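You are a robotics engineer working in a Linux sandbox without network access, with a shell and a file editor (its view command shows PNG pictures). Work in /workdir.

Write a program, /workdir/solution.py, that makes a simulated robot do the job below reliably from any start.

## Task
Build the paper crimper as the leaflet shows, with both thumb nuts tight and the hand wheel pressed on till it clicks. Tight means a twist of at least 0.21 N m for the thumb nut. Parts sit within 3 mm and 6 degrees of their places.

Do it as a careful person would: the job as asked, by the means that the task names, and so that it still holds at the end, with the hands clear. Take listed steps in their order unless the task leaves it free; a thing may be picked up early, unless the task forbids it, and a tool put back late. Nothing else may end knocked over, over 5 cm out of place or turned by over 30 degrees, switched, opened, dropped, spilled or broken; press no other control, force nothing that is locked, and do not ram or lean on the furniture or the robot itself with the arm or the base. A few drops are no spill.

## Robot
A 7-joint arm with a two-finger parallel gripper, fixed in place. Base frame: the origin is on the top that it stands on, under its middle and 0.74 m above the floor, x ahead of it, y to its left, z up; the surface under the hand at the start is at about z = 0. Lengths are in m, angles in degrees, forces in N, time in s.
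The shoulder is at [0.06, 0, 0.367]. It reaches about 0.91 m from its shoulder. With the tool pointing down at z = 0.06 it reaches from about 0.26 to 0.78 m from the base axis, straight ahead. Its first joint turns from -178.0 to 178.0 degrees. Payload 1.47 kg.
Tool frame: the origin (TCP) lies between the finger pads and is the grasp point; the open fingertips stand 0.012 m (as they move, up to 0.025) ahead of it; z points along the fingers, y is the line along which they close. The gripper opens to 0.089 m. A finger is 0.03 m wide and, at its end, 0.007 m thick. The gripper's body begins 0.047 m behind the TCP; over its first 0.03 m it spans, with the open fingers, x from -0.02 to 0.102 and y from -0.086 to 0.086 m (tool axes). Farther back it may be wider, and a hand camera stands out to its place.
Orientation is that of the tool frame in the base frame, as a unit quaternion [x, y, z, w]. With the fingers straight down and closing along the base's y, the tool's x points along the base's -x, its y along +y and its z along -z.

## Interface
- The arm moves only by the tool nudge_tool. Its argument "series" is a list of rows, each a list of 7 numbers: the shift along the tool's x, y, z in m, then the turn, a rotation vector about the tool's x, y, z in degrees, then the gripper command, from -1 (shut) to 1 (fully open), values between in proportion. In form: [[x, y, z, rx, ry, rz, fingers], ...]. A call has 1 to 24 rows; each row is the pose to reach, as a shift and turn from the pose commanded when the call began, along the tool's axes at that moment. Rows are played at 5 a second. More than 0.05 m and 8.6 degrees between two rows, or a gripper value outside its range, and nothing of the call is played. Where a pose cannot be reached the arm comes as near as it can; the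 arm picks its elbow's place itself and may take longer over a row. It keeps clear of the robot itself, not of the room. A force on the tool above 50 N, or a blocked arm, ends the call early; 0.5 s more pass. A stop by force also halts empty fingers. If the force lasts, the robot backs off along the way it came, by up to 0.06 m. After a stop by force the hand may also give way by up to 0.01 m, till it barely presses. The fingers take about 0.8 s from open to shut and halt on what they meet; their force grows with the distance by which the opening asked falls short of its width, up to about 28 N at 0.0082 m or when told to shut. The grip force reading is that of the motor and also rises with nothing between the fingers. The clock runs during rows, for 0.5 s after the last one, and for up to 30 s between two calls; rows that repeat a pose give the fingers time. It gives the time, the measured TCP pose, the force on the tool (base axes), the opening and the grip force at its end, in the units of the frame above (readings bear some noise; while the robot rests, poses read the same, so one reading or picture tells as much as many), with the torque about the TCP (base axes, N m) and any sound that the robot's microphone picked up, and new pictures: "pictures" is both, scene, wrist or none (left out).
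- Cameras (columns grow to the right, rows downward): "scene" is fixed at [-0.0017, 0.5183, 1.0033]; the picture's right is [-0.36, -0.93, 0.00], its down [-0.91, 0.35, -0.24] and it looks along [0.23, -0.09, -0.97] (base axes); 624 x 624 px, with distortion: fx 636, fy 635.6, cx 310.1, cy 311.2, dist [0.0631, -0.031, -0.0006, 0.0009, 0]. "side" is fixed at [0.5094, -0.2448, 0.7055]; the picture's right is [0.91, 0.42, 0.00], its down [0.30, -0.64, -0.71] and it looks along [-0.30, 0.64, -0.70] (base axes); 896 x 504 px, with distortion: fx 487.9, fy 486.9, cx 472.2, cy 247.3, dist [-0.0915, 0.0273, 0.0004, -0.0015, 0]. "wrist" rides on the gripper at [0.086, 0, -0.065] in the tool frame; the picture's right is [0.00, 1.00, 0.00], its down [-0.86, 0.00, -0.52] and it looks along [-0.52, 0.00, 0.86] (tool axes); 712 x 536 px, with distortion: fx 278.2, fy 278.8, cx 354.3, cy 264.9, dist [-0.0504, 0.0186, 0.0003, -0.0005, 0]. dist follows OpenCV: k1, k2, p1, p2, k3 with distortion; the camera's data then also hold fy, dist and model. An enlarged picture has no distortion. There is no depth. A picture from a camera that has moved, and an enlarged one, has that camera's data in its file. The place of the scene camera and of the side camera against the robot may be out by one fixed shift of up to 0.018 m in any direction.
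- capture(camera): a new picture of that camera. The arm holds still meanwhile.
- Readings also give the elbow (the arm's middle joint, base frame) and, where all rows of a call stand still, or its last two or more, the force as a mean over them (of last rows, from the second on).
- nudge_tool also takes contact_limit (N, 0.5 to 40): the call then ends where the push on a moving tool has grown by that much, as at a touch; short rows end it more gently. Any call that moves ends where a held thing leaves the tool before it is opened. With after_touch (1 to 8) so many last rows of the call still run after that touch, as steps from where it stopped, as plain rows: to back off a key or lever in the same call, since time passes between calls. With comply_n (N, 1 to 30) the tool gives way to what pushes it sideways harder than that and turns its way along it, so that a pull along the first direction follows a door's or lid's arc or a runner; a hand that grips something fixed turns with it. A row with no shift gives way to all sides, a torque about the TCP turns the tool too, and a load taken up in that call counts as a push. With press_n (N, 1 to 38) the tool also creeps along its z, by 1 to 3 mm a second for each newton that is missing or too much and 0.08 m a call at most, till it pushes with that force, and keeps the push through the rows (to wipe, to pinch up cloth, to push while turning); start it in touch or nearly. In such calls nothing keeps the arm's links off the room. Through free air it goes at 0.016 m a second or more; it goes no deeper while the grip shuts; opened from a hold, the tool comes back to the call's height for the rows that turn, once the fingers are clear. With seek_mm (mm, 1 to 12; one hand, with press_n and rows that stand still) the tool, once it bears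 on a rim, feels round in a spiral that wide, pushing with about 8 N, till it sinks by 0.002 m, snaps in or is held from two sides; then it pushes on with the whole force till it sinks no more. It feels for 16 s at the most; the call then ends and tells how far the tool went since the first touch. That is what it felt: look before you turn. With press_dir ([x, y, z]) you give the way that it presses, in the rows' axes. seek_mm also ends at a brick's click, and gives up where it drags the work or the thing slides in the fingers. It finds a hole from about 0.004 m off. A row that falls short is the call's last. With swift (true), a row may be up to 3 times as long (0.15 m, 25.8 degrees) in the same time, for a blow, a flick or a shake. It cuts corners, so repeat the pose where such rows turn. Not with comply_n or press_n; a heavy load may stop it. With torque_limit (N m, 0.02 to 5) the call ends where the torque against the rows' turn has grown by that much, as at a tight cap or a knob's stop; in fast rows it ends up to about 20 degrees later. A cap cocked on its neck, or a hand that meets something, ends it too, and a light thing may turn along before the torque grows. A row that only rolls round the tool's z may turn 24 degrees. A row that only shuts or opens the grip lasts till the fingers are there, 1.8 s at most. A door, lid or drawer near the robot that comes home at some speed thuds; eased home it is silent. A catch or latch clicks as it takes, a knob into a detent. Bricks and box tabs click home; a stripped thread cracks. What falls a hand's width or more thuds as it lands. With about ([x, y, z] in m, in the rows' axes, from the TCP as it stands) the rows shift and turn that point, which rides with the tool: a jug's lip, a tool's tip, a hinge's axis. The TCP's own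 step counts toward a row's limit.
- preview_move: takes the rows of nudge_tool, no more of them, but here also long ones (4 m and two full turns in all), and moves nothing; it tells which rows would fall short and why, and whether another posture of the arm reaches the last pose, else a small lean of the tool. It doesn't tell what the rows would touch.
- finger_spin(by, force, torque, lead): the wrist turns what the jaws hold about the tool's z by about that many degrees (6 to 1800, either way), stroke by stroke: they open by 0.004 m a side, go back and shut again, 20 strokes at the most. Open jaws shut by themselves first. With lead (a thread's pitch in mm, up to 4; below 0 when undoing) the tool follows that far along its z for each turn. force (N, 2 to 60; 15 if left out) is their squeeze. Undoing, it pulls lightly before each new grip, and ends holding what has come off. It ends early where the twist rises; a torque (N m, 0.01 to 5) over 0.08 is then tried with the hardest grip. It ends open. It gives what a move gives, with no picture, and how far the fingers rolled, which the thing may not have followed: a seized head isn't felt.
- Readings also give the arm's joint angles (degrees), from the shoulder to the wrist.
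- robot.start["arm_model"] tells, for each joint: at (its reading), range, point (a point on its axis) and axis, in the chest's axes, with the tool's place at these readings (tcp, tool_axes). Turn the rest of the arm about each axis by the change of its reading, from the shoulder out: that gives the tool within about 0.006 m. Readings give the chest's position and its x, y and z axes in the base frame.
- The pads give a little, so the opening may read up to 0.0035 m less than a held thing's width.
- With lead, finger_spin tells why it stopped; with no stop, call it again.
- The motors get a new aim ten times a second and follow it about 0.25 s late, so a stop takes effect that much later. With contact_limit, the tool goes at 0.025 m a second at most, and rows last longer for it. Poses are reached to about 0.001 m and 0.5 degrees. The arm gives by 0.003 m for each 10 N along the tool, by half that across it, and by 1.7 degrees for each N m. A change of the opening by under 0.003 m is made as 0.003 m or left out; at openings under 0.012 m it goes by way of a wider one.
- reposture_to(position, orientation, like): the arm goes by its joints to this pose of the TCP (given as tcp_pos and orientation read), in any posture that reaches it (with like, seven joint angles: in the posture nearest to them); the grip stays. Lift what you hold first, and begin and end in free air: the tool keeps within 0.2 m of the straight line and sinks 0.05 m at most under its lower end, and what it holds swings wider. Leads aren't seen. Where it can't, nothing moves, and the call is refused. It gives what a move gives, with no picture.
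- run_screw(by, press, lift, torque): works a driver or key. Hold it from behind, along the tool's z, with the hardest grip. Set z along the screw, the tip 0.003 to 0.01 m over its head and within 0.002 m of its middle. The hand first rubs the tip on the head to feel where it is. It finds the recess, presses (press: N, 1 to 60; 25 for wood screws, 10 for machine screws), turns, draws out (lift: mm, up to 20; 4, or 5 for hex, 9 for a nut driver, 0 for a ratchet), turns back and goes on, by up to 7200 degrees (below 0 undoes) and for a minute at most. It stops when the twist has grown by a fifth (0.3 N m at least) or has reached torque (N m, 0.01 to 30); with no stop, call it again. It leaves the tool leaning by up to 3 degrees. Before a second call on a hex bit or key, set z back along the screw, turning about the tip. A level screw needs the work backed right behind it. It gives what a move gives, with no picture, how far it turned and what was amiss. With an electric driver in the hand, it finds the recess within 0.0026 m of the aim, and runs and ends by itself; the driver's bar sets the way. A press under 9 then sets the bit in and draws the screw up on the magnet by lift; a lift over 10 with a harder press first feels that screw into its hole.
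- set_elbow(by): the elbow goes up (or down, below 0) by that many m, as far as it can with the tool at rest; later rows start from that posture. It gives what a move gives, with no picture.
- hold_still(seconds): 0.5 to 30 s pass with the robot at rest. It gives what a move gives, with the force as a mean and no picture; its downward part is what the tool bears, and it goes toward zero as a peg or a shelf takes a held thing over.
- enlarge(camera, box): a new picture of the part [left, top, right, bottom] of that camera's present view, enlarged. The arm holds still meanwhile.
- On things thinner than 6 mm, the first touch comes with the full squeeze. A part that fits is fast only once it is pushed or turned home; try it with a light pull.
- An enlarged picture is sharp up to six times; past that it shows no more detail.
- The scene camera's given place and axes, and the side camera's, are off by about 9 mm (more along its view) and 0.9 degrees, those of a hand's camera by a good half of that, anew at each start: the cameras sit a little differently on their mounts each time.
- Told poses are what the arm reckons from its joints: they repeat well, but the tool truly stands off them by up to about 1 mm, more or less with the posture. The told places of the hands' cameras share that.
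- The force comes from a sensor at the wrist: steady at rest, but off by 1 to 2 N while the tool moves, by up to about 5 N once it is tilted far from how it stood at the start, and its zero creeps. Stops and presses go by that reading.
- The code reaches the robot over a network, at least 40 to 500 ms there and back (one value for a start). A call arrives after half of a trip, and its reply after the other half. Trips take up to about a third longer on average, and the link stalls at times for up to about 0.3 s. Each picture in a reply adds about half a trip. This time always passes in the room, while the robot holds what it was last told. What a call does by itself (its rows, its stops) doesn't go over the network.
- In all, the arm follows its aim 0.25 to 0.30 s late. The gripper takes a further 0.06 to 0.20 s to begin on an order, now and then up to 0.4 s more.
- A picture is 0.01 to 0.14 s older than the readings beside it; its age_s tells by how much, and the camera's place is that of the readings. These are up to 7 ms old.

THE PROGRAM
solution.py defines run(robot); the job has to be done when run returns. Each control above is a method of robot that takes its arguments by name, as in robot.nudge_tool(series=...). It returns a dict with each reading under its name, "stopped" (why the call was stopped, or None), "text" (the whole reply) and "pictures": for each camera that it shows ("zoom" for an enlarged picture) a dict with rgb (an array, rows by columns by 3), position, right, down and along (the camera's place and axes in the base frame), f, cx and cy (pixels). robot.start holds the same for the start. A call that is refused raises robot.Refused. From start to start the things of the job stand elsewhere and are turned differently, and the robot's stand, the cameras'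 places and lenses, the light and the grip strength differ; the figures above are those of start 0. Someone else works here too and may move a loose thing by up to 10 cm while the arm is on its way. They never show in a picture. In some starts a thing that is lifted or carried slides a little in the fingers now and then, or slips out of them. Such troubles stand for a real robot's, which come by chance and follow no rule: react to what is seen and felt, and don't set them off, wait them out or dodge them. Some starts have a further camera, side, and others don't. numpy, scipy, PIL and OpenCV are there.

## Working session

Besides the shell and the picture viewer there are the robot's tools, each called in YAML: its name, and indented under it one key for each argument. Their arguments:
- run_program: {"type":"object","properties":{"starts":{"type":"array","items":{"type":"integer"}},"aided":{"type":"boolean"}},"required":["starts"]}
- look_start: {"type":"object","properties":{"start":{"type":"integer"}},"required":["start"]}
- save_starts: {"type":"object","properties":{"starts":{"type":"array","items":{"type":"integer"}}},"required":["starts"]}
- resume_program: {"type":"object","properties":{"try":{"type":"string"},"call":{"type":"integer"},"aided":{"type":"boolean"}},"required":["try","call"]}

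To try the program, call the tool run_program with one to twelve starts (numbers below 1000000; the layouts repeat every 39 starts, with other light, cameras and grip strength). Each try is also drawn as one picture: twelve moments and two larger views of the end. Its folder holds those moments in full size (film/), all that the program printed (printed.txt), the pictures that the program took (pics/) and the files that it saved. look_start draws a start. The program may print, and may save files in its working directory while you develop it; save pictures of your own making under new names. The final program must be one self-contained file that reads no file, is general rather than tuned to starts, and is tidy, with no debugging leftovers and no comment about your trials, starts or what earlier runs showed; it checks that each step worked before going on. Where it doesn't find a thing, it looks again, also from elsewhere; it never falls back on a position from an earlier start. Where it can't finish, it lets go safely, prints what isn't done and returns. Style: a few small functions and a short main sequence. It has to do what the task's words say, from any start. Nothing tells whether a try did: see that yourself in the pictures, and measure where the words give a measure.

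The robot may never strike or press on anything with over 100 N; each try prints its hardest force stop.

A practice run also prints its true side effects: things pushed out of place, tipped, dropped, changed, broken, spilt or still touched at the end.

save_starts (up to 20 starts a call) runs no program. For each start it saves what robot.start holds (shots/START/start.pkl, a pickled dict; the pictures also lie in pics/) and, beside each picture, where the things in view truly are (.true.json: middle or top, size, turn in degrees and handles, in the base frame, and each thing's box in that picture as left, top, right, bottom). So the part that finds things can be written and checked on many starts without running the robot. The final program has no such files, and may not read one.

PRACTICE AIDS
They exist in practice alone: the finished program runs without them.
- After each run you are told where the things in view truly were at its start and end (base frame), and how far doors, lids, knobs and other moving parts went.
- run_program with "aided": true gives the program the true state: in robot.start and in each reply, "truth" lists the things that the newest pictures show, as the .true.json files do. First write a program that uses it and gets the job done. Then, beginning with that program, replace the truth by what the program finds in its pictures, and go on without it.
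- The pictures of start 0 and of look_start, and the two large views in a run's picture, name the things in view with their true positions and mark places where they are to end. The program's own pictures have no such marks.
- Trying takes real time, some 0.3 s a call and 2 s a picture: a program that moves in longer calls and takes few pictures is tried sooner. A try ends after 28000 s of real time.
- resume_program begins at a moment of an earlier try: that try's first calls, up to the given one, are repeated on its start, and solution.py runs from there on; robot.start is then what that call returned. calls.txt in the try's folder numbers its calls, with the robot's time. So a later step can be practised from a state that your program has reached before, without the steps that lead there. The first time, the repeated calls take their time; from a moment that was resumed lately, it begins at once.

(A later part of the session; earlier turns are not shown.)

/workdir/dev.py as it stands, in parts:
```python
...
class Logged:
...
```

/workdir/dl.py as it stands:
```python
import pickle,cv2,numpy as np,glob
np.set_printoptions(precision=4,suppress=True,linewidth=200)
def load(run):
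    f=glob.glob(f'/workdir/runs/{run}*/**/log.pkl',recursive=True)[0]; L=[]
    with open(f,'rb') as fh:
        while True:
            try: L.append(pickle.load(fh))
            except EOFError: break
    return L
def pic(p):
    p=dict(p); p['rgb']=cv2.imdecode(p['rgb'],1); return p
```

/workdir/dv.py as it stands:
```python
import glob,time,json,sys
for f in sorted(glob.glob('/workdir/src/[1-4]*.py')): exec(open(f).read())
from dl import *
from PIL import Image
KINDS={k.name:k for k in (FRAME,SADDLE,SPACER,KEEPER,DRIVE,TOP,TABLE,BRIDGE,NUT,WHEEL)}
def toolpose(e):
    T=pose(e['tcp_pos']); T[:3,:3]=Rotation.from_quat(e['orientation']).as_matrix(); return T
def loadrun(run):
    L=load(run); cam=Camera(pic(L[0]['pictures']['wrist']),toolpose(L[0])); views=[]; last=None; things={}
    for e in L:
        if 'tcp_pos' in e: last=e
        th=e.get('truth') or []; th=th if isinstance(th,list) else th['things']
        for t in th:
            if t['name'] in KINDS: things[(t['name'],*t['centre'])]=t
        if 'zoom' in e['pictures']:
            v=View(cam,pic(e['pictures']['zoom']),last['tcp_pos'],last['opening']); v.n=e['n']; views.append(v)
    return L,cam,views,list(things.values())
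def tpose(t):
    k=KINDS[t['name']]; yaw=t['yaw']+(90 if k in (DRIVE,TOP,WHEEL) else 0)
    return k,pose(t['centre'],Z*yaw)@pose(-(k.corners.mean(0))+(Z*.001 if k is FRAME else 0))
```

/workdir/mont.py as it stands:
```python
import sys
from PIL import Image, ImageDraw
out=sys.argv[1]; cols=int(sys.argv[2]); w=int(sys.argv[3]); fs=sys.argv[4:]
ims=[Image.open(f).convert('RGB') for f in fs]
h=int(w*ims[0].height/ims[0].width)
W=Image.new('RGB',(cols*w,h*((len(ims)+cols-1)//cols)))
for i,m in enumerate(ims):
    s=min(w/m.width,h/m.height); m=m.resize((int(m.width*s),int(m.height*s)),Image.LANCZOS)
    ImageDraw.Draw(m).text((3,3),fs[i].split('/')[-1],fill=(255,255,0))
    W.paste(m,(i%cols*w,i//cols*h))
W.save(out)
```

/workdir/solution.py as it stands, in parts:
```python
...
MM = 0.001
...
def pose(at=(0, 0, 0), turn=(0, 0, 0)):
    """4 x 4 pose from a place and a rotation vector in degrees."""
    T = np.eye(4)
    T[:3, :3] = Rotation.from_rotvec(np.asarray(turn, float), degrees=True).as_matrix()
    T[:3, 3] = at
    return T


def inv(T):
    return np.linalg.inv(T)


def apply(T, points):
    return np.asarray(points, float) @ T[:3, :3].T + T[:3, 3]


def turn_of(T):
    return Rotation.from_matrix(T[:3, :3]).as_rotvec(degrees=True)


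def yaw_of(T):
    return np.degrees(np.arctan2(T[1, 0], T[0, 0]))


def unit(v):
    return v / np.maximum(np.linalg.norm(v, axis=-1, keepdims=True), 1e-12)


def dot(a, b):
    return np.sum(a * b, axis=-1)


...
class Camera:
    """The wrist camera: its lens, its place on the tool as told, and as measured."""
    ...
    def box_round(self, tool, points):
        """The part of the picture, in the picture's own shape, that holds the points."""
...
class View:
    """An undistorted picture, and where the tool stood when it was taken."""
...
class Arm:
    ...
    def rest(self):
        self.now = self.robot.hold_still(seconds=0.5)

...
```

```bash
cd /workdir && python3 - <<'E'
exec(open('dv.py').read())
L=load('013_start47')
th=L[0]['truth']; print(type(th)); 
for t in th[:30]: print(t)
print([ (e['n'],e['call'],len(e.get('truth') or [])) for e in L])
E
cat runs/011_start0/printed.txt | tail -30; grep -A41 "== feed table" tab.txt | cut -c1-120
```

```text
<class 'list'>
{'name': 'crimper frame', 'centre': [0.398, 0.079, 0.065], 'size': [0.184, 0.15, 0.129], 'yaw': -129.0, 'tilt': 0, 'foot_top_z': [0.0, 0.129]}
{'name': 'brass saddle', 'centre': [0.587, 0.304, 0.012], 'size': [0.019, 0.032, 0.016], 'yaw': -135.0, 'tilt': 0, 'foot_top_z': [0.004, 0.02]}
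{'name': 'brass saddle', 'centre': [0.552, 0.17, 0.012], 'size': [0.019, 0.032, 0.016], 'yaw': -135.0, 'tilt': 0, 'foot_top_z': [0.004, 0.02]}
{'name': 'white spacer', 'centre': [0.679, 0.297, 0.022], 'size': [0.019, 0.032, 0.036], 'yaw': -135.0, 'tilt': 0, 'foot_top_z': [0.004, 0.041]}
{'name': 'white spacer', 'centre': [0.594, 0.212, 0.022], 'size': [0.019, 0.032, 0.036], 'yaw': -135.0, 'tilt': 0, 'foot_top_z': [0.004, 0.041]}
{'name': 'black keeper', 'centre': [0.502, 0.219, 0.013], 'size': [0.019, 0.032, 0.019], 'yaw': -135.0, 'tilt': 0, 'foot_top_z': [0.004, 0.023]}
{'name': 'black keeper', 'centre': [0.629, 0.346, 0.013], 'size': [0.019, 0.032, 0.019], 'yaw': -135.0, 'tilt': 0, 'foot_top_z': [0.004, 0.023]}
{'name': 'drive roller', 'centre': [0.196, -0.081, 0.022], 'size': [0.036, 0.036, 0.206], 'yaw': 134.0, 'tilt': 90, 'foot_top_z': [0.003, 0.041]}
{'name': 'top roller', 'centre': [0.254, -0.126, 0.022], 'size': [0.036, 0.036, 0.184], 'yaw': 134.0, 'tilt': 90, 'foot_top_z': [0.003, 0.041]}
{'name': 'feed table', 'centre': [0.572, 0.392, 0.017], 'size': [0.1, 0.048, 0.02], 'yaw': 59.0, 'tilt': 11, 'foot_top_z': [0.0, 0.033]}
{'name': 'feed table', 'centre': [0.625, 0.119, 0.022], 'size': [0.1, 0.048, 0.02], 'yaw': -106.0, 'tilt': 0, 'foot_top_z': [0.012, 0.032]}
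{'name': 'crimper bridge', 'centre': [0.33, -0.173, 0.018], 'size': [0.182, 0.06, 0.028], 'yaw': -136.0, 'tilt': 0, 'foot_top_z': [0.004, 0.032]}
{'name': 'thumb nut', 'centre': [0.636, 0.255, 0.012], 'size': [0.028, 0.028, 0.015], 'yaw': 135.0, 'tilt': 0, 'foot_top_z': [0.004, 0.019]}
{'name': 'thumb nut', 'centre': [0.544, 0.262, 0.012], 'size': [0.028, 0.028, 0.015], 'yaw': 135.0, 'tilt': 0, 'foot_top_z': [0.004, 0.019]}
{'name': 'hand wheel', 'centre': [0.234, -0.262, 0.029], 'size': [0.05, 0.05, 0.026], 'yaw': 134.0, 'tilt': 90, 'foot_top_z': [0.002, 0.056]}
{'name': 'bearing tray', 'centre': [0.622, 0.226, 0.006], 'size': [0.27, 0.25, 0.012], 'yaw': -135.0, 'tilt': 0, 'foot_top_z': [0.0, 0.012]}
[(0, 'start', 16), (1, 'nudge_tool', 16), (2, 'nudge_tool', 16), (3, 'enlarge', 16), (4, 'nudge_tool', 16), (5, 'enlarge', 16), (6, 'nudge_tool', 16), (7, 'enlarge', 16), (8, 'nudge_tool', 15), (9, 'enlarge', 15), (10, 'nudge_tool', 15), (11, 'enlarge', 15)]
end err [-0.25  0.04 31.46] [-0.25  0.14 -0.11] [-0.9, 0.4, 1.3] [0.02, -0.01, 0.01]
   [79] fit29 white spacer share 0.33 moved [ 0.08 -0.05 -0.2   0.28 -0.33  0.01] at [236.94 254.13 114.6 ] yaw -94.0
   [79] fit30 crimper frame share 0.89 moved [-0.03  0.06 -0.02 -0.   -0.   -0.03] at [241.77 334.02   0.57] yaw -93.8
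hover err [ 0.11  0.55 61.98] [-0.53  0.02 -0.22]
entry err [-0.28 -0.54 57.99] [-0.11 -0.13 -0.09]
   [81] nudge_tool STOP stopped in row 2: the force on the tool changed by as much as was asked; the commanded pose now lies on the ro [-0.3, -0.5, 1.8] [-0.01, -0.01, 0.02]
end err [ 0.48 -0.09 31.69] [-0.22 -0.14 -0.1 ] [-0.3, -0.5, 1.8] [-0.01, -0.01, 0.02]
   [85] fit31 crimper frame share 0.81 moved [ 0.08 -0.13 -0.03 -0.01 -0.   -0.05] at [241.85 333.88   0.54] yaw -93.9
   [85] fit32 white spacer share 0.41 moved [-0.93  0.64  0.07  0.32 -0.28  0.08] at [235.59 254.85  52.68] yaw -93.8
result [-0.69 -0.89  0.07] [0.25 0.34 0.08]
===== 85
   [88] fit33 white spacer share 0.89 moved [ 1.1   0.26  0.23 -0.    0.01 -0.13] at [271.09 690.26   4.23] yaw -90.1
grip 0.0189 27.6 [-0.3, -0.2, -0.1] held [-1.65  1.3  -0.16] [ 0.34  0.11 -0.47]
weight [-0.3, 0.4, -0.2]
   [94] fit34 white spacer share 0.00 moved [ 0.  0.  0.  0.  0. -0.] at [271.12 689.41 152.14] yaw -90.2
   [94] fit35 crimper frame share 0.71 moved [-0.87  1.5  -0.05 -0.   -0.01  0.23] at [240.99 335.37   0.49] yaw -93.6
hover err [-275.1     7.67   99.97] [-0.01  0.23  3.42]
entry err [ 0.01 -1.43 56.81] [-0.14 -0.08 -0.04]
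   [96] nudge_tool STOP stopped in row 1: the force on the tool changed by as much as was asked; the commanded pose now lies on the ro [1.3, -1.0, 1.2] [0.0, -0.08, 0.01]
end err [-1.    0.4  54.22] [ 0.2  -0.07 -0.15] [1.3, -1.0, 1.2] [0.0, -0.08, 0.01]
   [98] fit36 white spacer share 0.93 moved [ 0.39 -1.61 -0.45  0.07  0.9  -0.49] at [243.98 414.29 114.19] yaw -93.3
   [98] fit37 crimper frame share 0.85 moved [ 0.2  -1.19  0.11  0.01  0.01 -0.2 ] at [241.18 334.18   0.6 ] yaw -93.8
hover err [-0.03 -2.53 61.66] [-0.74 -0.03  0.52]
entry err [-0.26 -0.11 58.16] [-0.25  0.21  0.07]
   [100] nudge_tool STOP stopped in row 4: the force on the tool changed by as much as was asked; the commanded pose now lies on the ro [0.0, -0.1, 0.5] [0.03, -0.05, 0.01]
end err [-0.34  0.44  0.17] [ 0.33 -0.    0.07] [0.0, -0.1, 0.5] [0.03, -0.05, 0.01]
   [103] fit38 crimper frame share 0.85 moved [-0.   -0.13  0.03  0.01  0.01 -0.03] at [241.17 334.07   0.62] yaw -93.9
   [103] fit39 white spacer share 0.94 moved [ 0.02  0.3   0.01  0.07 -0.01 -0.09] at [246.59 414.23  52.59] yaw -94.0
result [-0.32 -0.    0.01] [ 0.01  0.07 -0.09]
===== 103
== feed table
0 [([0.359, 0.568, 0.022], 54.0, 0), ([0.112, 0.712, 0.017], 45.0, 7)] {(0.1, 0.048, 0.02)}
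1 [([0.363, 0.683, 0.022], -56.0, 0), ([0.368, 0.319, 0.01], 78.0, 0)] {(0.1, 0.048, 0.02)}
2 [([0.184, 0.766, 0.017], 104.0, 8), ([0.348, 0.504, 0.022], -108.0, 8)] {(0.1, 0.048, 0.02)}
3 [([0.374, 0.485, 0.022], 122.0, 0), ([0.453, 0.606, 0.016], -55.0, 7)] {(0.1, 0.048, 0.02)}
4 [([0.374, 0.47, 0.022], 99.0, 0), ([0.102, 0.607, 0.016], -35.0, 6)] {(0.1, 0.048, 0.02)}
5 [([0.159, 0.662, 0.017], -16.0, 11), ([0.398, 0.577, 0.022], 71.0, 0)] {(0.1, 0.048, 0.02)}
6 [([0.435, 0.608, 0.019], 174.0, 10), ([0.36, 0.44, 0.022], -90.0, 0)] {(0.1, 0.048, 0.02)}
7 [([0.442, 0.682, 0.016], 57.0, 8), ([0.367, 0.527, 0.022], 94.0, 0)] {(0.1, 0.048, 0.02)}
8 [([0.572, 0.392, 0.017], 59.0, 11), ([0.625, 0.119, 0.022], -106.0, 0)] {(0.1, 0.048, 0.02)}
9 [([0.391, 0.406, 0.01], 78.0, 0), ([0.348, 0.536, 0.022], -90.0, 0)] {(0.1, 0.048, 0.02)}
10 [([0.412, 0.681, 0.02], -87.0, 24), ([0.35, 0.535, 0.022], -90.0, 0)] {(0.1, 0.048, 0.02)}
11 [([0.369, 0.618, 0.022], 165.0, 0), ([0.35, 0.485, 0.022], -90.0, 0)] {(0.1, 0.048, 0.02)}
12 [([0.383, 0.688, 0.022], 125.0, 0), ([0.35, 0.535, 0.022], -90.0, 0)] {(0.1, 0.048, 0.02)}
13 [([0.437, 0.631, 0.01], -86.0, 0), ([0.368, 0.509, 0.022], 130.0, 8)] {(0.1, 0.048, 0.02)}
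14 [([0.124, 0.499, 0.017], -63.0, 9), ([0.381, 0.496, 0.022], -88.0, 0)] {(0.1, 0.048, 0.02)}
15 [([0.433, 0.617, 0.018], 3.0, 9), ([0.115, 0.611, 0.017], 160.0, 7)] {(0.1, 0.048, 0.02)}
16 [([0.41, 0.557, 0.021], 133.0, 13), ([0.381, 0.416, 0.022], -63.0, 0)] {(0.1, 0.048, 0.02)}
17 [([0.367, 0.63, 0.022], 127.0, 0), ([0.352, 0.497, 0.022], 104.0, 0)] {(0.1, 0.048, 0.02)}
18 [([0.342, 0.565, 0.022], -91.0, 0), ([0.446, 0.53, 0.016], -152.0, 7)] {(0.1, 0.048, 0.02)}
19 [([0.339, 0.607, 0.022], -101.0, 0), ([0.374, 0.425, 0.017], 84.0, 8)] {(0.1, 0.048, 0.02)}
20 [([0.443, 0.525, 0.017], -161.0, 7), ([0.35, 0.435, 0.022], -90.0, 0)] {(0.1, 0.048, 0.02)}
21 [([0.383, 0.606, 0.022], -42.0, 0), ([0.35, 0.485, 0.022], -90.0, 0)] {(0.1, 0.048, 0.02)}
22 [([0.418, 0.659, 0.02], -2.0, 11), ([0.361, 0.534, 0.022], 91.0, 0)] {(0.1, 0.048, 0.02)}
23 [([0.431, 0.661, 0.017], -112.0, 11), ([0.397, 0.515, 0.022], 90.0, 0)] {(0.1, 0.048, 0.02)}
24 [([0.382, 0.646, 0.022], -160.0, 0), ([0.35, 0.535, 0.022], -90.0, 0)] {(0.1, 0.048, 0.02)}
25 [([0.365, 0.572, 0.022], -171.0, 0), ([0.39, 0.377, 0.017], -77.0, 8)] {(0.1, 0.048, 0.02)}
26 [([0.35, 0.665, 0.022], -90.0, 0), ([0.38, 0.432, 0.018], -65.0, 8)] {(0.1, 0.048, 0.02)}
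27 [([0.442, 0.659, 0.016], 87.0, 16), ([0.357, 0.529, 0.022], -93.0, 0)] {(0.1, 0.048, 0.02)}
28 [([0.389, 0.571, 0.022], 46.0, 0), ([0.35, 0.435, 0.022], -90.0, 0)] {(0.1, 0.048, 0.02)}
29 [([0.423, 0.673, 0.017], 93.0, 17), ([0.366, 0.552, 0.022], -13.0, 0)] {(0.1, 0.048, 0.02)}
30 [([0.439, 0.678, 0.019], 60.0, 11), ([0.141, 0.606, 0.01], -90.0, 0)] {(0.1, 0.048, 0.02)}
31 [([0.764, 0.219, 0.022], 114.0, 0), ([0.662, 0.165, 0.022], 71.0, 0)] {(0.1, 0.048, 0.02)}
32 [([0.361, 0.567, 0.022], -91.0, 0), ([0.358, 0.437, 0.022], -91.0, 0)] {(0.1, 0.048, 0.02)}
33 [([0.436, 0.56, 0.018], 136.0, 8), ([0.331, 0.54, 0.021], 82.0, 8)] {(0.1, 0.048, 0.02)}
34 [([0.355, 0.667, 0.022], -90.0, 0), ([0.424, 0.689, 0.018], 90.0, 20)] {(0.1, 0.048, 0.02)}
35 [([0.439, 0.634, 0.017], -62.0, 9), ([0.122, 0.582, 0.016], 75.0, 10)] {(0.1, 0.048, 0.02)}
36 [([0.35, 0.615, 0.022], -90.0, 0), ([0.449, 0.598, 0.017], -171.0, 7)] {(0.1, 0.048, 0.02)}
37 [([0.395, 0.631, 0.022], -114.0, 0), ([0.384, 0.47, 0.022], -85.0, 0)] {(0.1, 0.048, 0.02)}
38 [([0.168, 0.783, 0.01], -178.0, 0), ([0.424, 0.672, 0.019], -4.0, 10)] {(0.1, 0.048, 0.02)}
39 [([0.359, 0.568, 0.022], 54.0, 0), ([0.112, 0.712, 0.017], 45.0, 7)] {(0.1, 0.048, 0.02)}
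== hand wheel
```

```bash
cd /workdir && cat > src/40_arm.py <<'E'


# ---------------------------------------------------------------- moving

FULL_OPENING = 0.0887
CLEAR = 0.22  # a height of the TCP at which hand and load pass over everything on the bench
SHOULDER = np.array([0.06, 0, 0.367])


def facing_down(at, heading, pitch=0):
    """A tool pose with the fingers down and the camera towards the heading, raised by the pitch."""
    return pose(at, Z * heading) @ pose(turn=X * 180) @ pose(turn=Y * pitch)


def bearing(point):
    return np.degrees(np.arctan2(point[1], point[0] - SHOULDER[0]))


def stretch(T):
    """How far the wrist stands from the shoulder in a tool pose; 1 is the straight arm."""
    wrist = apply(T, -0.247 * Z) - SHOULDER
    return np.linalg.norm(wrist - 0.076 * unit(wrist - dot(wrist, T[:3, 2]) * T[:3, 2])) / 0.649


def to_polar(T):
    """Radius, height, bearing, roll and lean of a tool pose. Mixing these keeps the wrist inside its range."""
    at, around = T[:3, 3], bearing(T[:3, 3])
    T = pose(turn=-Z * around) @ T
    lean = unit(np.cross(T[:3, 2], Z)) * np.degrees(np.arccos(np.clip(-T[2, 2], -1, 1)))
    return np.r_[np.linalg.norm((at - SHOULDER)[:2]), at[2], around, yaw_of(pose(turn=-lean) @ T), lean[:2]]


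def from_polar(radius, height, around, roll, *lean):
    return pose(SHOULDER * X, Z * around) @ pose([radius, 0, height], [*lean, 0]) @ facing_down([0, 0, 0], roll)


def way_through(poses, step):
    """Poses, close enough for one row each, on the way through the given ones."""
    way = []
    for a, b in zip(map(to_polar, poses), map(to_polar, poses[1:])):
        d = b - a
        length = np.linalg.norm([d[0], d[1], np.radians(d[2]) * max(a[0], b[0])])
        count = int(max(length / step, (abs(d[2] + d[3]) + 0.5 * abs(d[2]) + np.linalg.norm(d[4:])) / 8)) + 1
        way += [from_polar(*(a + d * (i + 1) / count)) for i in range(count)]
    return way


def raised(T, by):
    return pose(Z * by) @ T


def overhead(T):
    """A pose near this one from which the arm can swing across the bench."""
    radius, height, around, roll, *_ = to_polar(T)
    return T if height > CLEAR else from_polar(np.clip(radius, 0.25, 0.66), CLEAR, around, roll, 0, 0)


class Arm:
    def __init__(self, robot):
        self.robot, self.now, self.asked = robot, robot.start, FULL_OPENING
        self.camera = Camera(robot.start['pictures']['wrist'], self.tool)

    @property
    def tool(self):
        T = pose(self.now['tcp_pos'])
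        T[:3, :3] = Rotation.from_quat(self.now['orientation']).as_matrix()
        return T

    @property
    def opening(self):
        return self.now['opening']

    def play(self, poses, **options):
        """Go through the poses. Tells whether nothing stopped the arm."""
        start, fingers = self.tool, float(np.clip(2 * self.asked / FULL_OPENING - 1, -1, 1))
        for i in range(0, len(poses), 24):
            steps = [inv(start) @ T for T in poses[i:i + 24]]
            rows = [[*step[:3, 3].tolist(), *turn_of(step).tolist(), fingers] for step in steps]
            self.now = self.robot.nudge_tool(series=rows, **options)
            if self.now['stopped'] or 'out of reach' in self.now['text']:
                return False
            start = start @ steps[-1]
        return True

    def move(self, *poses):
        """Go through the poses and come to rest."""
        return self.play(way_through([self.tool, *poses], 0.04) + [poses[-1]] * 2)

    def travel(self, goal):
        """Go up, across and down to the goal."""
        return self.move(overhead(self.tool), overhead(goal), goal)

    def feel(self, goal, limit):
        """Creep to the goal, but stop at a push of the limit."""
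        return self.play(way_through([self.tool, goal], 2.5 * MM) + [goal], contact_limit=limit)

    def set_fingers(self, opening):
        self.asked = opening
        self.play([self.tool] * 4)

    def enlarge(self, box):
        picture = self.robot.enlarge(camera='wrist', box=box)['pictures']['zoom']
        return View(self.camera, picture, self.now['tcp_pos'], self.opening)

    def view(self, points):
        """An enlarged wrist picture of the points."""
        return self.enlarge(self.camera.box_round(self.tool, points))
E
cat > x3.py <<'E'

def run(robot):
    robot=Logged(robot); arm=Arm(robot)
    bs=[-20,15,50,85]; ps=[0,35]
    for b in (bs if bearing(arm.tool[:3,3])<35 else bs[::-1]):
      for p in ps:
        T=from_polar(0.34 if p==0 else 0.44,0.33,b,0,0,-p)
        if not arm.travel(T): print('fail',b,p,arm.now['text'])
        robot.enlarge(camera='wrist',box=[110,0,602,370])
      ps=ps[::-1]
E
cat src/[1-4]*.py dev.py x3.py > solution.py; python3 - <<'E'
exec(open('/workdir/dv.py').read())
T=from_polar(0.44,0.33,0,0,0,-35); print(T, stretch(T), stretch(facing_down([0.776,0,.24],0)), stretch(facing_down([0.78,0,.06],0)))
E
```

```text
[[ 0.8192 -0.      0.5736  0.5   ]
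 [ 0.     -1.     -0.      0.    ]
 [ 0.5736  0.     -0.8192  0.33  ]
 [ 0.      0.      0.      1.    ]] 0.4092638748417211 1.0033171399753287 0.9965932078070027
```

run_program:
  starts: [47,70,41,44,49,53,73,77,40,48,54,72]
  aided: true

```text
start 47: the program ran to its end; ended at 27 s after 17 calls; force stops 0; side effects: none; picture: runs/014_start47/film.png
truly, at the start (base frame, m): crimper frame middle [0.398, 0.079, 0.065], turned -129.0 degrees; brass saddle middle [0.587, 0.304, 0.012], turned -135.0 degrees; brass saddle middle [0.552, 0.17, 0.012], turned -135.0 degrees; white spacer middle [0.679, 0.297, 0.022], turned -135.0 degrees; white spacer middle [0.594, 0.212, 0.022], turned -135.0 degrees; black keeper middle [0.502, 0.219, 0.013], turned -135.0 degrees; black keeper middle [0.629, 0.346, 0.013], turned -135.0 degrees; drive roller middle [0.196, -0.081, 0.022], turned 134.0 degrees; top roller middle [0.254, -0.126, 0.022], turned 134.0 degrees; feed table middle [0.572, 0.392, 0.017], turned 59.0 degrees; feed table middle [0.625, 0.119, 0.022], turned -106.0 degrees; crimper bridge middle [0.33, -0.173, 0.018], turned -136.0 degrees; thumb nut middle [0.636, 0.255, 0.012], turned 135.0 degrees; thumb nut middle [0.544, 0.262, 0.012], turned 135.0 degrees; hand wheel middle [0.234, -0.262, 0.029], turned 134.0 degrees; bearing tray middle [0.622, 0.226, 0.006], turned -135.0 degrees
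truly, at the end (base frame, m): crimper frame middle [0.398, 0.079, 0.065], turned -129.0 degrees; brass saddle middle [0.587, 0.304, 0.012], turned -135.0 degrees; brass saddle middle [0.552, 0.17, 0.012], turned -135.0 degrees; white spacer middle [0.679, 0.297, 0.022], turned -135.0 degrees; white spacer middle [0.594, 0.212, 0.022], turned -135.0 degrees; black keeper middle [0.502, 0.219, 0.013], turned -135.0 degrees; black keeper middle [0.629, 0.346, 0.013], turned -135.0 degrees; drive roller middle [0.196, -0.081, 0.022], turned 134.0 degrees; top roller middle [0.254, -0.126, 0.022], turned 134.0 degrees; feed table middle [0.572, 0.392, 0.017], turned 59.0 degrees; feed table middle [0.625, 0.119, 0.022], turned -106.0 degrees; crimper bridge middle [0.33, -0.173, 0.018], turned -136.0 degrees; thumb nut middle [0.636, 0.255, 0.012], turned 135.0 degrees; thumb nut middle [0.544, 0.262, 0.012], turned 135.0 degrees; hand wheel middle [0.234, -0.262, 0.029], turned 134.0 degrees

start 70: the program ran to its end; ended at 29 s after 17 calls; force stops 0; side effects: none; picture: runs/014_start70/film.png
truly, at the start (base frame, m): crimper frame middle [0.407, 0.089, 0.065], turned -138.0 degrees; brass saddle middle [0.587, 0.304, 0.012], turned -135.0 degrees; brass saddle middle [0.552, 0.17, 0.012], turned -135.0 degrees; white spacer middle [0.679, 0.297, 0.022], turned -135.0 degrees; white spacer middle [0.594, 0.212, 0.022], turned -135.0 degrees; black keeper middle [0.502, 0.219, 0.013], turned -135.0 degrees; black keeper middle [0.629, 0.346, 0.013], turned -135.0 degrees; drive roller middle [0.201, -0.083, 0.022], turned 135.0 degrees; top roller middle [0.261, -0.127, 0.022], turned 135.0 degrees; feed table middle [0.764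, 0.219, 0.022], turned 114.0 degrees; feed table middle [0.662, 0.165, 0.022], turned 71.0 degrees; crimper bridge middle [0.337, -0.172, 0.018], turned -135.0 degrees; thumb nut middle [0.636, 0.255, 0.012], turned 135.0 degrees; thumb nut middle [0.544, 0.262, 0.012], turned 135.0 degrees; hand wheel middle [0.244, -0.263, 0.029], turned 135.0 degrees; crimper leaflet middle [0.643, -0.137, 0.133], turned -139.0 degrees
truly, at the end (base frame, m): crimper frame middle [0.407, 0.089, 0.065], turned -138.0 degrees; brass saddle middle [0.587, 0.304, 0.012], turned -135.0 degrees; brass saddle middle [0.552, 0.17, 0.012], turned -135.0 degrees; white spacer middle [0.679, 0.297, 0.022], turned -135.0 degrees; white spacer middle [0.594, 0.212, 0.022], turned -135.0 degrees; black keeper middle [0.502, 0.219, 0.013], turned -135.0 degrees; black keeper middle [0.629, 0.346, 0.013], turned -135.0 degrees; drive roller middle [0.201, -0.083, 0.022], turned 135.0 degrees; top roller middle [0.261, -0.127, 0.022], turned 135.0 degrees; feed table middle [0.764, 0.219, 0.022], turned 114.0 degrees; feed table middle [0.662, 0.165, 0.022], turned 71.0 degrees; crimper bridge middle [0.337, -0.172, 0.018], turned -135.0 degrees; thumb nut middle [0.636, 0.255, 0.012], turned 135.0 degrees; thumb nut middle [0.544, 0.262, 0.012], turned 135.0 degrees; hand wheel middle [0.244, -0.263, 0.029], turned 135.0 degrees

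start 41: the program ran to its end; ended at 32 s after 16 calls; force stops 0; side effects: none; picture: runs/014_start41/film.png
truly, at the start (base frame, m): crimper frame middle [0.245, 0.334, 0.065], turned -94.0 degrees; brass saddle middle [0.2, 0.628, 0.012], turned -90.0 degrees; brass saddle middle [0.269, 0.507, 0.012], turned -90.0 degrees; white spacer middle [0.27, 0.687, 0.022], turned -90.0 degrees; white spacer middle [0.269, 0.567, 0.022], turned -90.0 degrees; black keeper middle [0.199, 0.508, 0.013], turned -90.0 degrees; black keeper middle [0.2, 0.688, 0.013], turned -90.0 degrees; drive roller middle [0.201, 0.084, 0.022], turned 180.0 degrees; top roller middle [0.274, 0.095, 0.022], turned 180.0 degrees; feed table middle [0.184, 0.766, 0.017], turned 104.0 degrees; feed table middle [0.348, 0.504, 0.022], turned -108.0 degrees; crimper bridge middle [0.36, 0.117, 0.018], turned -90.0 degrees; thumb nut middle [0.27, 0.627, 0.012], turned 180.0 degrees; thumb nut middle [0.199, 0.568, 0.012], turned 180.0 degrees; hand wheel middle [0.358, -0.014, 0.029], turned 180.0 degrees; crimper leaflet middle [0.556, 0.351, 0.133], turned -92.0 degrees
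truly, at the end (base frame, m): crimper frame middle [0.245, 0.334, 0.065], turned -94.0 degrees; brass saddle middle [0.2, 0.628, 0.012], turned -90.0 degrees; brass saddle middle [0.269, 0.507, 0.012], turned -90.0 degrees; white spacer middle [0.27, 0.687, 0.022], turned -90.0 degrees; white spacer middle [0.269, 0.567, 0.022], turned -90.0 degrees; black keeper middle [0.199, 0.508, 0.013], turned -90.0 degrees; black keeper middle [0.2, 0.688, 0.013], turned -90.0 degrees; drive roller middle [0.201, 0.084, 0.022], turned 180.0 degrees; top roller middle [0.274, 0.095, 0.022], turned 180.0 degrees; feed table middle [0.184, 0.766, 0.017], turned 104.0 degrees; feed table middle [0.348, 0.504, 0.022], turned -108.0 degrees; crimper bridge middle [0.36, 0.117, 0.018], turned -90.0 degrees; thumb nut middle [0.27, 0.627, 0.012], turned 180.0 degrees; thumb nut middle [0.199, 0.568, 0.012], turned 180.0 degrees; hand wheel middle [0.358, -0.014, 0.029], turned 180.0 degrees; cream napkin middle [0.313, -0.181, 0.028], its own corners [[0.417, -0.133, 0.015], [0.416, -0.205, 0.005], [0.216, -0.249, 0.049], [0.282, -0.107, 0.005]], 28% lying open

start 44: the program ran to its end; ended at 27 s after 16 calls; force stops 0; side effects: none; picture: runs/014_start44/film.png
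truly, at the start (base frame, m): crimper frame middle [0.229, 0.249, 0.065], turned -94.0 degrees; brass saddle middle [0.2, 0.53, 0.012], turned -90.0 degrees; brass saddle middle [0.27, 0.41, 0.012], turned -90.0 degrees; white spacer middle [0.27, 0.59, 0.022], turned -90.0 degrees; white spacer middle [0.27, 0.47, 0.022], turned -90.0 degrees; black keeper middle [0.2, 0.41, 0.013], turned -90.0 degrees; black keeper middle [0.2, 0.59, 0.013], turned -90.0 degrees; drive roller middle [0.205, -0.011, 0.022], turned 179.0 degrees; top roller middle [0.278, -0.001, 0.022], turned 179.0 degrees; feed table middle [0.159, 0.662, 0.017], turned -16.0 degrees; feed table middle [0.398, 0.577, 0.022], turned 71.0 degrees; crimper bridge middle [0.365, 0.019, 0.018], turned -91.0 degrees; thumb nut middle [0.27, 0.53, 0.012], turned 180.0 degrees; thumb nut middle [0.2, 0.47, 0.012], turned 180.0 degrees; hand wheel middle [0.36, -0.112, 0.029], turned 179.0 degrees; bearing tray middle [0.28, 0.5, 0.006], turned -90.0 degrees
truly, at the end (base frame, m): crimper frame middle [0.229, 0.249, 0.065], turned -94.0 degrees; brass saddle middle [0.2, 0.53, 0.012], turned -90.0 degrees; brass saddle middle [0.27, 0.41, 0.012], turned -90.0 degrees; white spacer middle [0.27, 0.59, 0.022], turned -90.0 degrees; white spacer middle [0.27, 0.47, 0.022], turned -90.0 degrees; black keeper middle [0.2, 0.41, 0.013], turned -90.0 degrees; black keeper middle [0.2, 0.59, 0.013], turned -90.0 degrees; drive roller middle [0.205, -0.011, 0.022], turned 179.0 degrees; top roller middle [0.278, -0.001, 0.022], turned 179.0 degrees; feed table middle [0.159, 0.662, 0.017], turned -16.0 degrees; feed table middle [0.398, 0.577, 0.022], turned 71.0 degrees; crimper bridge middle [0.365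, 0.019, 0.018], turned -91.0 degrees; thumb nut middle [0.27, 0.53, 0.012], turned 180.0 degrees; thumb nut middle [0.2, 0.47, 0.012], turned 180.0 degrees; hand wheel middle [0.36, -0.112, 0.029], turned 179.0 degrees; linen tub middle [0.35, -0.27, 0.035], turned -90.0 degrees

start 49: the program ran to its end; ended at 24 s after 16 calls; force stops 0; side effects: none; picture: runs/014_start49/film.png
truly, at the start (base frame, m): crimper frame middle [0.243, 0.344, 0.065], turned -83.0 degrees; brass saddle middle [0.2, 0.63, 0.012], turned -90.0 degrees; brass saddle middle [0.27, 0.51, 0.012], turned -90.0 degrees; white spacer middle [0.27, 0.69, 0.022], turned -90.0 degrees; white spacer middle [0.27, 0.57, 0.022], turned -90.0 degrees; black keeper middle [0.2, 0.51, 0.013], turned -90.0 degrees; black keeper middle [0.2, 0.69, 0.013], turned -90.0 degrees; drive roller middle [0.201, 0.084, 0.022], turned 180.0 degrees; top roller middle [0.274, 0.095, 0.022], turned 180.0 degrees; feed table middle [0.412, 0.681, 0.02], turned -87.0 degrees; feed table middle [0.35, 0.535, 0.022], turned -90.0 degrees; crimper bridge middle [0.36, 0.117, 0.018], turned -90.0 degrees; thumb nut middle [0.27, 0.63, 0.012], turned 180.0 degrees; thumb nut middle [0.2, 0.57, 0.012], turned 180.0 degrees; hand wheel middle [0.358, -0.014, 0.029], turned 180.0 degrees; bearing tray middle [0.28, 0.6, 0.006], turned -90.0 degrees
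truly, at the end (base frame, m): crimper frame middle [0.243, 0.344, 0.065], turned -83.0 degrees; brass saddle middle [0.2, 0.63, 0.012], turned -90.0 degrees; brass saddle middle [0.27, 0.51, 0.012], turned -90.0 degrees; white spacer middle [0.27, 0.69, 0.022], turned -90.0 degrees; white spacer middle [0.27, 0.57, 0.022], turned -90.0 degrees; black keeper middle [0.2, 0.51, 0.013], turned -90.0 degrees; black keeper middle [0.2, 0.69, 0.013], turned -90.0 degrees; drive roller middle [0.201, 0.084, 0.022], turned 180.0 degrees; top roller middle [0.274, 0.095, 0.022], turned 180.0 degrees; feed table middle [0.412, 0.681, 0.02], turned -87.0 degrees; feed table middle [0.35, 0.535, 0.022], turned -90.0 degrees; crimper bridge middle [0.36, 0.117, 0.018], turned -90.0 degrees; thumb nut middle [0.27, 0.63, 0.012], turned 180.0 degrees; thumb nut middle [0.2, 0.57, 0.012], turned 180.0 degrees; hand wheel middle [0.358, -0.014, 0.029], turned 180.0 degrees; cream napkin middle [0.313, -0.181, 0.028], its own corners [[0.417, -0.133, 0.015], [0.416, -0.205, 0.005], [0.216, -0.249, 0.049], [0.282, -0.107, 0.005]], 28% lying open

start 53: the program ran to its end; ended at 26 s after 16 calls; force stops 0; side effects: none; picture: runs/014_start53/film.png
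truly, at the start (base frame, m): crimper frame middle [0.263, 0.241, 0.065], turned -90.0 degrees; brass saddle middle [0.2, 0.53, 0.012], turned -90.0 degrees; brass saddle middle [0.27, 0.41, 0.012], turned -90.0 degrees; white spacer middle [0.27, 0.59, 0.022], turned -90.0 degrees; white spacer middle [0.27, 0.47, 0.022], turned -90.0 degrees; black keeper middle [0.2, 0.41, 0.013], turned -90.0 degrees; black keeper middle [0.2, 0.59, 0.013], turned -90.0 degrees; drive roller middle [0.202, -0.019, 0.022], turned 179.0 degrees; top roller middle [0.275, -0.009, 0.022], turned 179.0 degrees; feed table middle [0.124, 0.499, 0.017], turned -63.0 degrees; feed table middle [0.381, 0.496, 0.022], turned -88.0 degrees; crimper bridge middle [0.362, 0.012, 0.018], turned -91.0 degrees; thumb nut middle [0.27, 0.53, 0.012], turned 180.0 degrees; thumb nut middle [0.2, 0.47, 0.012], turned 180.0 degrees; hand wheel middle [0.358, -0.119, 0.029], turned 179.0 degrees; bearing tray middle [0.28, 0.5, 0.006], turned -90.0 degrees
truly, at the end (base frame, m): crimper frame middle [0.263, 0.241, 0.065], turned -90.0 degrees; brass saddle middle [0.2, 0.53, 0.012], turned -90.0 degrees; brass saddle middle [0.27, 0.41, 0.012], turned -90.0 degrees; white spacer middle [0.27, 0.59, 0.022], turned -90.0 degrees; white spacer middle [0.27, 0.47, 0.022], turned -90.0 degrees; black keeper middle [0.2, 0.41, 0.013], turned -90.0 degrees; black keeper middle [0.2, 0.59, 0.013], turned -90.0 degrees; drive roller middle [0.202, -0.019, 0.022], turned 179.0 degrees; top roller middle [0.275, -0.009, 0.022], turned 179.0 degrees; feed table middle [0.124, 0.499, 0.017], turned -63.0 degrees; feed table middle [0.381, 0.496, 0.022], turned -88.0 degrees; crimper bridge middle [0.362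, 0.012, 0.018], turned -91.0 degrees; thumb nut middle [0.27, 0.53, 0.012], turned 180.0 degrees; thumb nut middle [0.2, 0.47, 0.012], turned 180.0 degrees; hand wheel middle [0.358, -0.119, 0.029], turned 179.0 degrees; linen tub middle [0.35, -0.27, 0.035], turned -90.0 degrees

start 73: the program ran to its end; ended at 24 s after 16 calls; force stops 0; side effects: none; picture: runs/014_start73/film.png
truly, at the start (base frame, m): crimper frame middle [0.25, 0.338, 0.065], turned -86.0 degrees; brass saddle middle [0.205, 0.633, 0.012], turned -90.0 degrees; brass saddle middle [0.275, 0.513, 0.012], turned -90.0 degrees; white spacer middle [0.275, 0.693, 0.022], turned -90.0 degrees; white spacer middle [0.275, 0.573, 0.022], turned -90.0 degrees; black keeper middle [0.205, 0.513, 0.013], turned -90.0 degrees; black keeper middle [0.205, 0.693, 0.013], turned -90.0 degrees; drive roller middle [0.201, 0.084, 0.022], turned 180.0 degrees; top roller middle [0.274, 0.095, 0.022], turned 180.0 degrees; feed table middle [0.355, 0.667, 0.022], turned -90.0 degrees; feed table middle [0.424, 0.689, 0.018], turned 90.0 degrees; crimper bridge middle [0.36, 0.117, 0.018], turned -90.0 degrees; thumb nut middle [0.275, 0.633, 0.012], turned 180.0 degrees; thumb nut middle [0.205, 0.573, 0.012], turned 180.0 degrees; hand wheel middle [0.358, -0.014, 0.029], turned 180.0 degrees; crimper leaflet middle [0.566, 0.376, 0.133], turned -92.0 degrees
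truly, at the end (base frame, m): crimper frame middle [0.25, 0.338, 0.065], turned -86.0 degrees; brass saddle middle [0.205, 0.633, 0.012], turned -90.0 degrees; brass saddle middle [0.275, 0.513, 0.012], turned -90.0 degrees; white spacer middle [0.275, 0.693, 0.022], turned -90.0 degrees; white spacer middle [0.275, 0.573, 0.022], turned -90.0 degrees; black keeper middle [0.205, 0.513, 0.013], turned -90.0 degrees; black keeper middle [0.205, 0.693, 0.013], turned -90.0 degrees; drive roller middle [0.201, 0.084, 0.022], turned 180.0 degrees; top roller middle [0.274, 0.095, 0.022], turned 180.0 degrees; feed table middle [0.355, 0.667, 0.022], turned -90.0 degrees; feed table middle [0.424, 0.689, 0.018], turned 90.0 degrees; crimper bridge middle [0.36, 0.117, 0.018], turned -90.0 degrees; thumb nut middle [0.275, 0.633, 0.012], turned 180.0 degrees; thumb nut middle [0.205, 0.573, 0.012], turned 180.0 degrees; hand wheel middle [0.358, -0.014, 0.029], turned 180.0 degrees; cream napkin middle [0.313, -0.181, 0.028], its own corners [[0.417, -0.133, 0.015], [0.416, -0.205, 0.005], [0.216, -0.249, 0.049], [0.282, -0.107, 0.005]], 28% lying open

start 77: the program ran to its end; ended at 24 s after 16 calls; force stops 0; side effects: none; picture: runs/014_start77/film.png
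truly, at the start (base frame, m): crimper frame middle [0.231, 0.344, 0.065], turned -98.0 degrees; brass saddle middle [0.2, 0.63, 0.012], turned -90.0 degrees; brass saddle middle [0.27, 0.51, 0.012], turned -90.0 degrees; white spacer middle [0.27, 0.69, 0.022], turned -90.0 degrees; white spacer middle [0.27, 0.57, 0.022], turned -90.0 degrees; black keeper middle [0.2, 0.51, 0.013], turned -90.0 degrees; black keeper middle [0.2, 0.69, 0.013], turned -90.0 degrees; drive roller middle [0.201, 0.084, 0.022], turned 180.0 degrees; top roller middle [0.274, 0.095, 0.022], turned 180.0 degrees; feed table middle [0.168, 0.783, 0.01], turned -178.0 degrees; feed table middle [0.424, 0.672, 0.019], turned -4.0 degrees; crimper bridge middle [0.36, 0.117, 0.018], turned -90.0 degrees; thumb nut middle [0.27, 0.63, 0.012], turned 180.0 degrees; thumb nut middle [0.2, 0.57, 0.012], turned 180.0 degrees; hand wheel middle [0.358, -0.014, 0.029], turned 180.0 degrees
truly, at the end (base frame, m): crimper frame middle [0.231, 0.344, 0.065], turned -98.0 degrees; brass saddle middle [0.2, 0.63, 0.012], turned -90.0 degrees; brass saddle middle [0.27, 0.51, 0.012], turned -90.0 degrees; white spacer middle [0.27, 0.69, 0.022], turned -90.0 degrees; white spacer middle [0.27, 0.57, 0.022], turned -90.0 degrees; black keeper middle [0.2, 0.51, 0.013], turned -90.0 degrees; black keeper middle [0.2, 0.69, 0.013], turned -90.0 degrees; drive roller middle [0.201, 0.084, 0.022], turned 180.0 degrees; top roller middle [0.274, 0.095, 0.022], turned 180.0 degrees; feed table middle [0.168, 0.783, 0.01], turned -178.0 degrees; feed table middle [0.424, 0.672, 0.019], turned -4.0 degrees; crimper bridge middle [0.36, 0.117, 0.018], turned -90.0 degrees; thumb nut middle [0.27, 0.63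, 0.012], turned 180.0 degrees; thumb nut middle [0.2, 0.57, 0.012], turned 180.0 degrees; hand wheel middle [0.358, -0.014, 0.029], turned 180.0 degrees; cream napkin middle [0.313, -0.181, 0.028], its own corners [[0.417, -0.133, 0.015], [0.416, -0.205, 0.005], [0.216, -0.249, 0.049], [0.282, -0.107, 0.005]], 28% lying open

start 40: the program ran to its end; ended at 26 s after 16 calls; force stops 0; side effects: none; picture: runs/014_start40/film.png
truly, at the start (base frame, m): crimper frame middle [0.234, 0.351, 0.065], turned -93.0 degrees; brass saddle middle [0.2, 0.63, 0.012], turned -90.0 degrees; brass saddle middle [0.27, 0.51, 0.012], turned -90.0 degrees; white spacer middle [0.27, 0.69, 0.022], turned -90.0 degrees; white spacer middle [0.27, 0.57, 0.022], turned -90.0 degrees; black keeper middle [0.2, 0.51, 0.013], turned -90.0 degrees; black keeper middle [0.2, 0.69, 0.013], turned -90.0 degrees; drive roller middle [0.192, 0.085, 0.022], turned -179.0 degrees; top roller middle [0.265, 0.097, 0.022], turned -179.0 degrees; feed table middle [0.363, 0.683, 0.022], turned -56.0 degrees; feed table middle [0.368, 0.319, 0.01], turned 78.0 degrees; crimper bridge middle [0.35, 0.121, 0.018], turned -89.0 degrees; thumb nut middle [0.27, 0.63, 0.012], turned 180.0 degrees; thumb nut middle [0.2, 0.57, 0.012], turned 180.0 degrees; hand wheel middle [0.351, -0.009, 0.029], turned -179.0 degrees; bearing tray middle [0.28, 0.6, 0.006], turned -90.0 degrees
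truly, at the end (base frame, m): crimper frame middle [0.234, 0.351, 0.065], turned -93.0 degrees; brass saddle middle [0.2, 0.63, 0.012], turned -90.0 degrees; brass saddle middle [0.27, 0.51, 0.012], turned -90.0 degrees; white spacer middle [0.27, 0.69, 0.022], turned -90.0 degrees; white spacer middle [0.27, 0.57, 0.022], turned -90.0 degrees; black keeper middle [0.2, 0.51, 0.013], turned -90.0 degrees; black keeper middle [0.2, 0.69, 0.013], turned -90.0 degrees; drive roller middle [0.192, 0.085, 0.022], turned -179.0 degrees; top roller middle [0.265, 0.097, 0.022], turned -179.0 degrees; feed table middle [0.363, 0.683, 0.022], turned -56.0 degrees; feed table middle [0.368, 0.319, 0.01], turned 78.0 degrees; crimper bridge middle [0.35, 0.121, 0.018], turned -89.0 degrees; thumb nut middle [0.27, 0.63, 0.012], turned 180.0 degrees; thumb nut middle [0.2, 0.57, 0.012], turned 180.0 degrees; hand wheel middle [0.351, -0.009, 0.029], turned -179.0 degrees; cream napkin middle [0.313, -0.181, 0.028], its own corners [[0.417, -0.133, 0.015], [0.416, -0.205, 0.005], [0.216, -0.249, 0.049], [0.282, -0.107, 0.005]], 28% lying open

start 48: the program ran to its end; ended at 27 s after 17 calls; force stops 0; side effects: none; picture: runs/014_start48/film.png
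truly, at the start (base frame, m): crimper frame middle [0.239, 0.348, 0.065], turned -96.0 degrees; brass saddle middle [0.198, 0.631, 0.012], turned -90.0 degrees; brass saddle middle [0.268, 0.511, 0.012], turned -90.0 degrees; white spacer middle [0.268, 0.691, 0.022], turned -90.0 degrees; white spacer middle [0.268, 0.571, 0.022], turned -90.0 degrees; black keeper middle [0.198, 0.511, 0.013], turned -90.0 degrees; black keeper middle [0.198, 0.691, 0.013], turned -90.0 degrees; drive roller middle [0.194, 0.085, 0.022], turned 179.0 degrees; top roller middle [0.267, 0.095, 0.022], turned 179.0 degrees; feed table middle [0.391, 0.406, 0.01], turned 78.0 degrees; feed table middle [0.348, 0.536, 0.022], turned -90.0 degrees; crimper bridge middle [0.354, 0.116, 0.018], turned -91.0 degrees; thumb nut middle [0.268, 0.631, 0.012], turned -180.0 degrees; thumb nut middle [0.198, 0.571, 0.012], turned -180.0 degrees; hand wheel middle [0.35, -0.015, 0.029], turned 179.0 degrees; crimper leaflet middle [0.555, 0.337, 0.133], turned -89.0 degrees
truly, at the end (base frame, m): crimper frame middle [0.239, 0.348, 0.065], turned -96.0 degrees; brass saddle middle [0.198, 0.631, 0.012], turned -90.0 degrees; brass saddle middle [0.268, 0.511, 0.012], turned -90.0 degrees; white spacer middle [0.268, 0.691, 0.022], turned -90.0 degrees; white spacer middle [0.268, 0.571, 0.022], turned -90.0 degrees; black keeper middle [0.198, 0.511, 0.013], turned -90.0 degrees; black keeper middle [0.198, 0.691, 0.013], turned -90.0 degrees; drive roller middle [0.194, 0.085, 0.022], turned 179.0 degrees; top roller middle [0.267, 0.095, 0.022], turned 179.0 degrees; feed table middle [0.391, 0.406, 0.01], turned 78.0 degrees; feed table middle [0.348, 0.536, 0.022], turned -90.0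 degrees; crimper bridge middle [0.354, 0.116, 0.018], turned -91.0 degrees; thumb nut middle [0.268, 0.631, 0.012], turned -180.0 degrees; thumb nut middle [0.198, 0.571, 0.012], turned -180.0 degrees; hand wheel middle [0.35, -0.015, 0.029], turned 179.0 degrees

start 54: the program ran to its end; ended at 30 s after 17 calls; force stops 0; side effects: none; picture: runs/014_start54/film.png
truly, at the start (base frame, m): crimper frame middle [0.25, 0.336, 0.065], turned -85.0 degrees; brass saddle middle [0.2, 0.63, 0.012], turned -90.0 degrees; brass saddle middle [0.27, 0.51, 0.012], turned -90.0 degrees; white spacer middle [0.27, 0.69, 0.022], turned -90.0 degrees; white spacer middle [0.27, 0.57, 0.022], turned -90.0 degrees; black keeper middle [0.2, 0.51, 0.013], turned -90.0 degrees; black keeper middle [0.2, 0.69, 0.013], turned -90.0 degrees; drive roller middle [0.201, 0.084, 0.022], turned 180.0 degrees; top roller middle [0.274, 0.095, 0.022], turned 180.0 degrees; feed table middle [0.433, 0.617, 0.018], turned 3.0 degrees; feed table middle [0.115, 0.611, 0.017], turned 160.0 degrees; crimper bridge middle [0.36, 0.117, 0.018], turned -90.0 degrees; thumb nut middle [0.27, 0.63, 0.012], turned 180.0 degrees; thumb nut middle [0.2, 0.57, 0.012], turned 180.0 degrees; hand wheel middle [0.358, -0.014, 0.029], turned 180.0 degrees; roller tray middle [0.285, 0.087, 0.01], turned -90.0 degrees
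truly, at the end (base frame, m): crimper frame middle [0.25, 0.336, 0.065], turned -85.0 degrees; brass saddle middle [0.2, 0.63, 0.012], turned -90.0 degrees; brass saddle middle [0.27, 0.51, 0.012], turned -90.0 degrees; white spacer middle [0.27, 0.69, 0.022], turned -90.0 degrees; white spacer middle [0.27, 0.57, 0.022], turned -90.0 degrees; black keeper middle [0.2, 0.51, 0.013], turned -90.0 degrees; black keeper middle [0.2, 0.69, 0.013], turned -90.0 degrees; drive roller middle [0.201, 0.084, 0.022], turned 180.0 degrees; top roller middle [0.274, 0.095, 0.022], turned 180.0 degrees; feed table middle [0.433, 0.617, 0.018], turned 3.0 degrees; feed table middle [0.115, 0.611, 0.017], turned 160.0 degrees; crimper bridge middle [0.36, 0.117, 0.018], turned -90.0 degrees; thumb nut middle [0.27, 0.63, 0.012], turned 180.0 degrees; thumb nut middle [0.2, 0.57, 0.012], turned 180.0 degrees; hand wheel middle [0.358, -0.014, 0.029], turned 180.0 degrees

start 72: the program ran to its end; ended at 28 s after 16 calls; force stops 0; side effects: none; picture: runs/014_start72/film.png
truly, at the start (base frame, m): crimper frame middle [0.233, 0.245, 0.065], turned -85.0 degrees; brass saddle middle [0.2, 0.53, 0.012], turned -90.0 degrees; brass saddle middle [0.27, 0.41, 0.012], turned -90.0 degrees; white spacer middle [0.27, 0.59, 0.022], turned -90.0 degrees; white spacer middle [0.27, 0.47, 0.022], turned -90.0 degrees; black keeper middle [0.2, 0.41, 0.013], turned -90.0 degrees; black keeper middle [0.2, 0.59, 0.013], turned -90.0 degrees; drive roller middle [0.201, -0.016, 0.022], turned 180.0 degrees; top roller middle [0.274, -0.005, 0.022], turned 180.0 degrees; feed table middle [0.436, 0.56, 0.018], turned 136.0 degrees; feed table middle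 [0.331, 0.54, 0.021], turned 82.0 degrees; crimper bridge middle [0.36, 0.017, 0.018], turned -90.0 degrees; thumb nut middle [0.27, 0.53, 0.012], turned 180.0 degrees; thumb nut middle [0.2, 0.47, 0.012], turned 180.0 degrees; hand wheel middle [0.358, -0.114, 0.029], turned 180.0 degrees
truly, at the end (base frame, m): crimper frame middle [0.233, 0.245, 0.065], turned -85.0 degrees; brass saddle middle [0.2, 0.53, 0.012], turned -90.0 degrees; brass saddle middle [0.27, 0.41, 0.012], turned -90.0 degrees; white spacer middle [0.27, 0.59, 0.022], turned -90.0 degrees; white spacer middle [0.27, 0.47, 0.022], turned -90.0 degrees; black keeper middle [0.2, 0.41, 0.013], turned -90.0 degrees; black keeper middle [0.2, 0.59, 0.013], turned -90.0 degrees; drive roller middle [0.201, -0.016, 0.022], turned 180.0 degrees; top roller middle [0.274, -0.005, 0.022], turned 180.0 degrees; feed table middle [0.436, 0.56, 0.018], turned 136.0 degrees; feed table middle [0.331, 0.54, 0.021], turned 82.0 degrees; crimper bridge middle [0.36, 0.017, 0.018], turned -90.0 degrees; thumb nut middle [0.27, 0.53, 0.012], turned 180.0 degrees; thumb nut middle [0.2, 0.47, 0.012], turned 180.0 degrees; hand wheel middle [0.358, -0.114, 0.029], turned 180.0 degrees; linen tub middle [0.35, -0.27, 0.035], turned -90.0 degrees
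```

```bash
cd /workdir && python3 mont.py /tmp/m.png 4 440 runs/014_start70/pics/*_zoom.png runs/014_start77/pics/*_zoom.png; cat runs/014_*/printed.txt | head
```

```text
(no output)
```

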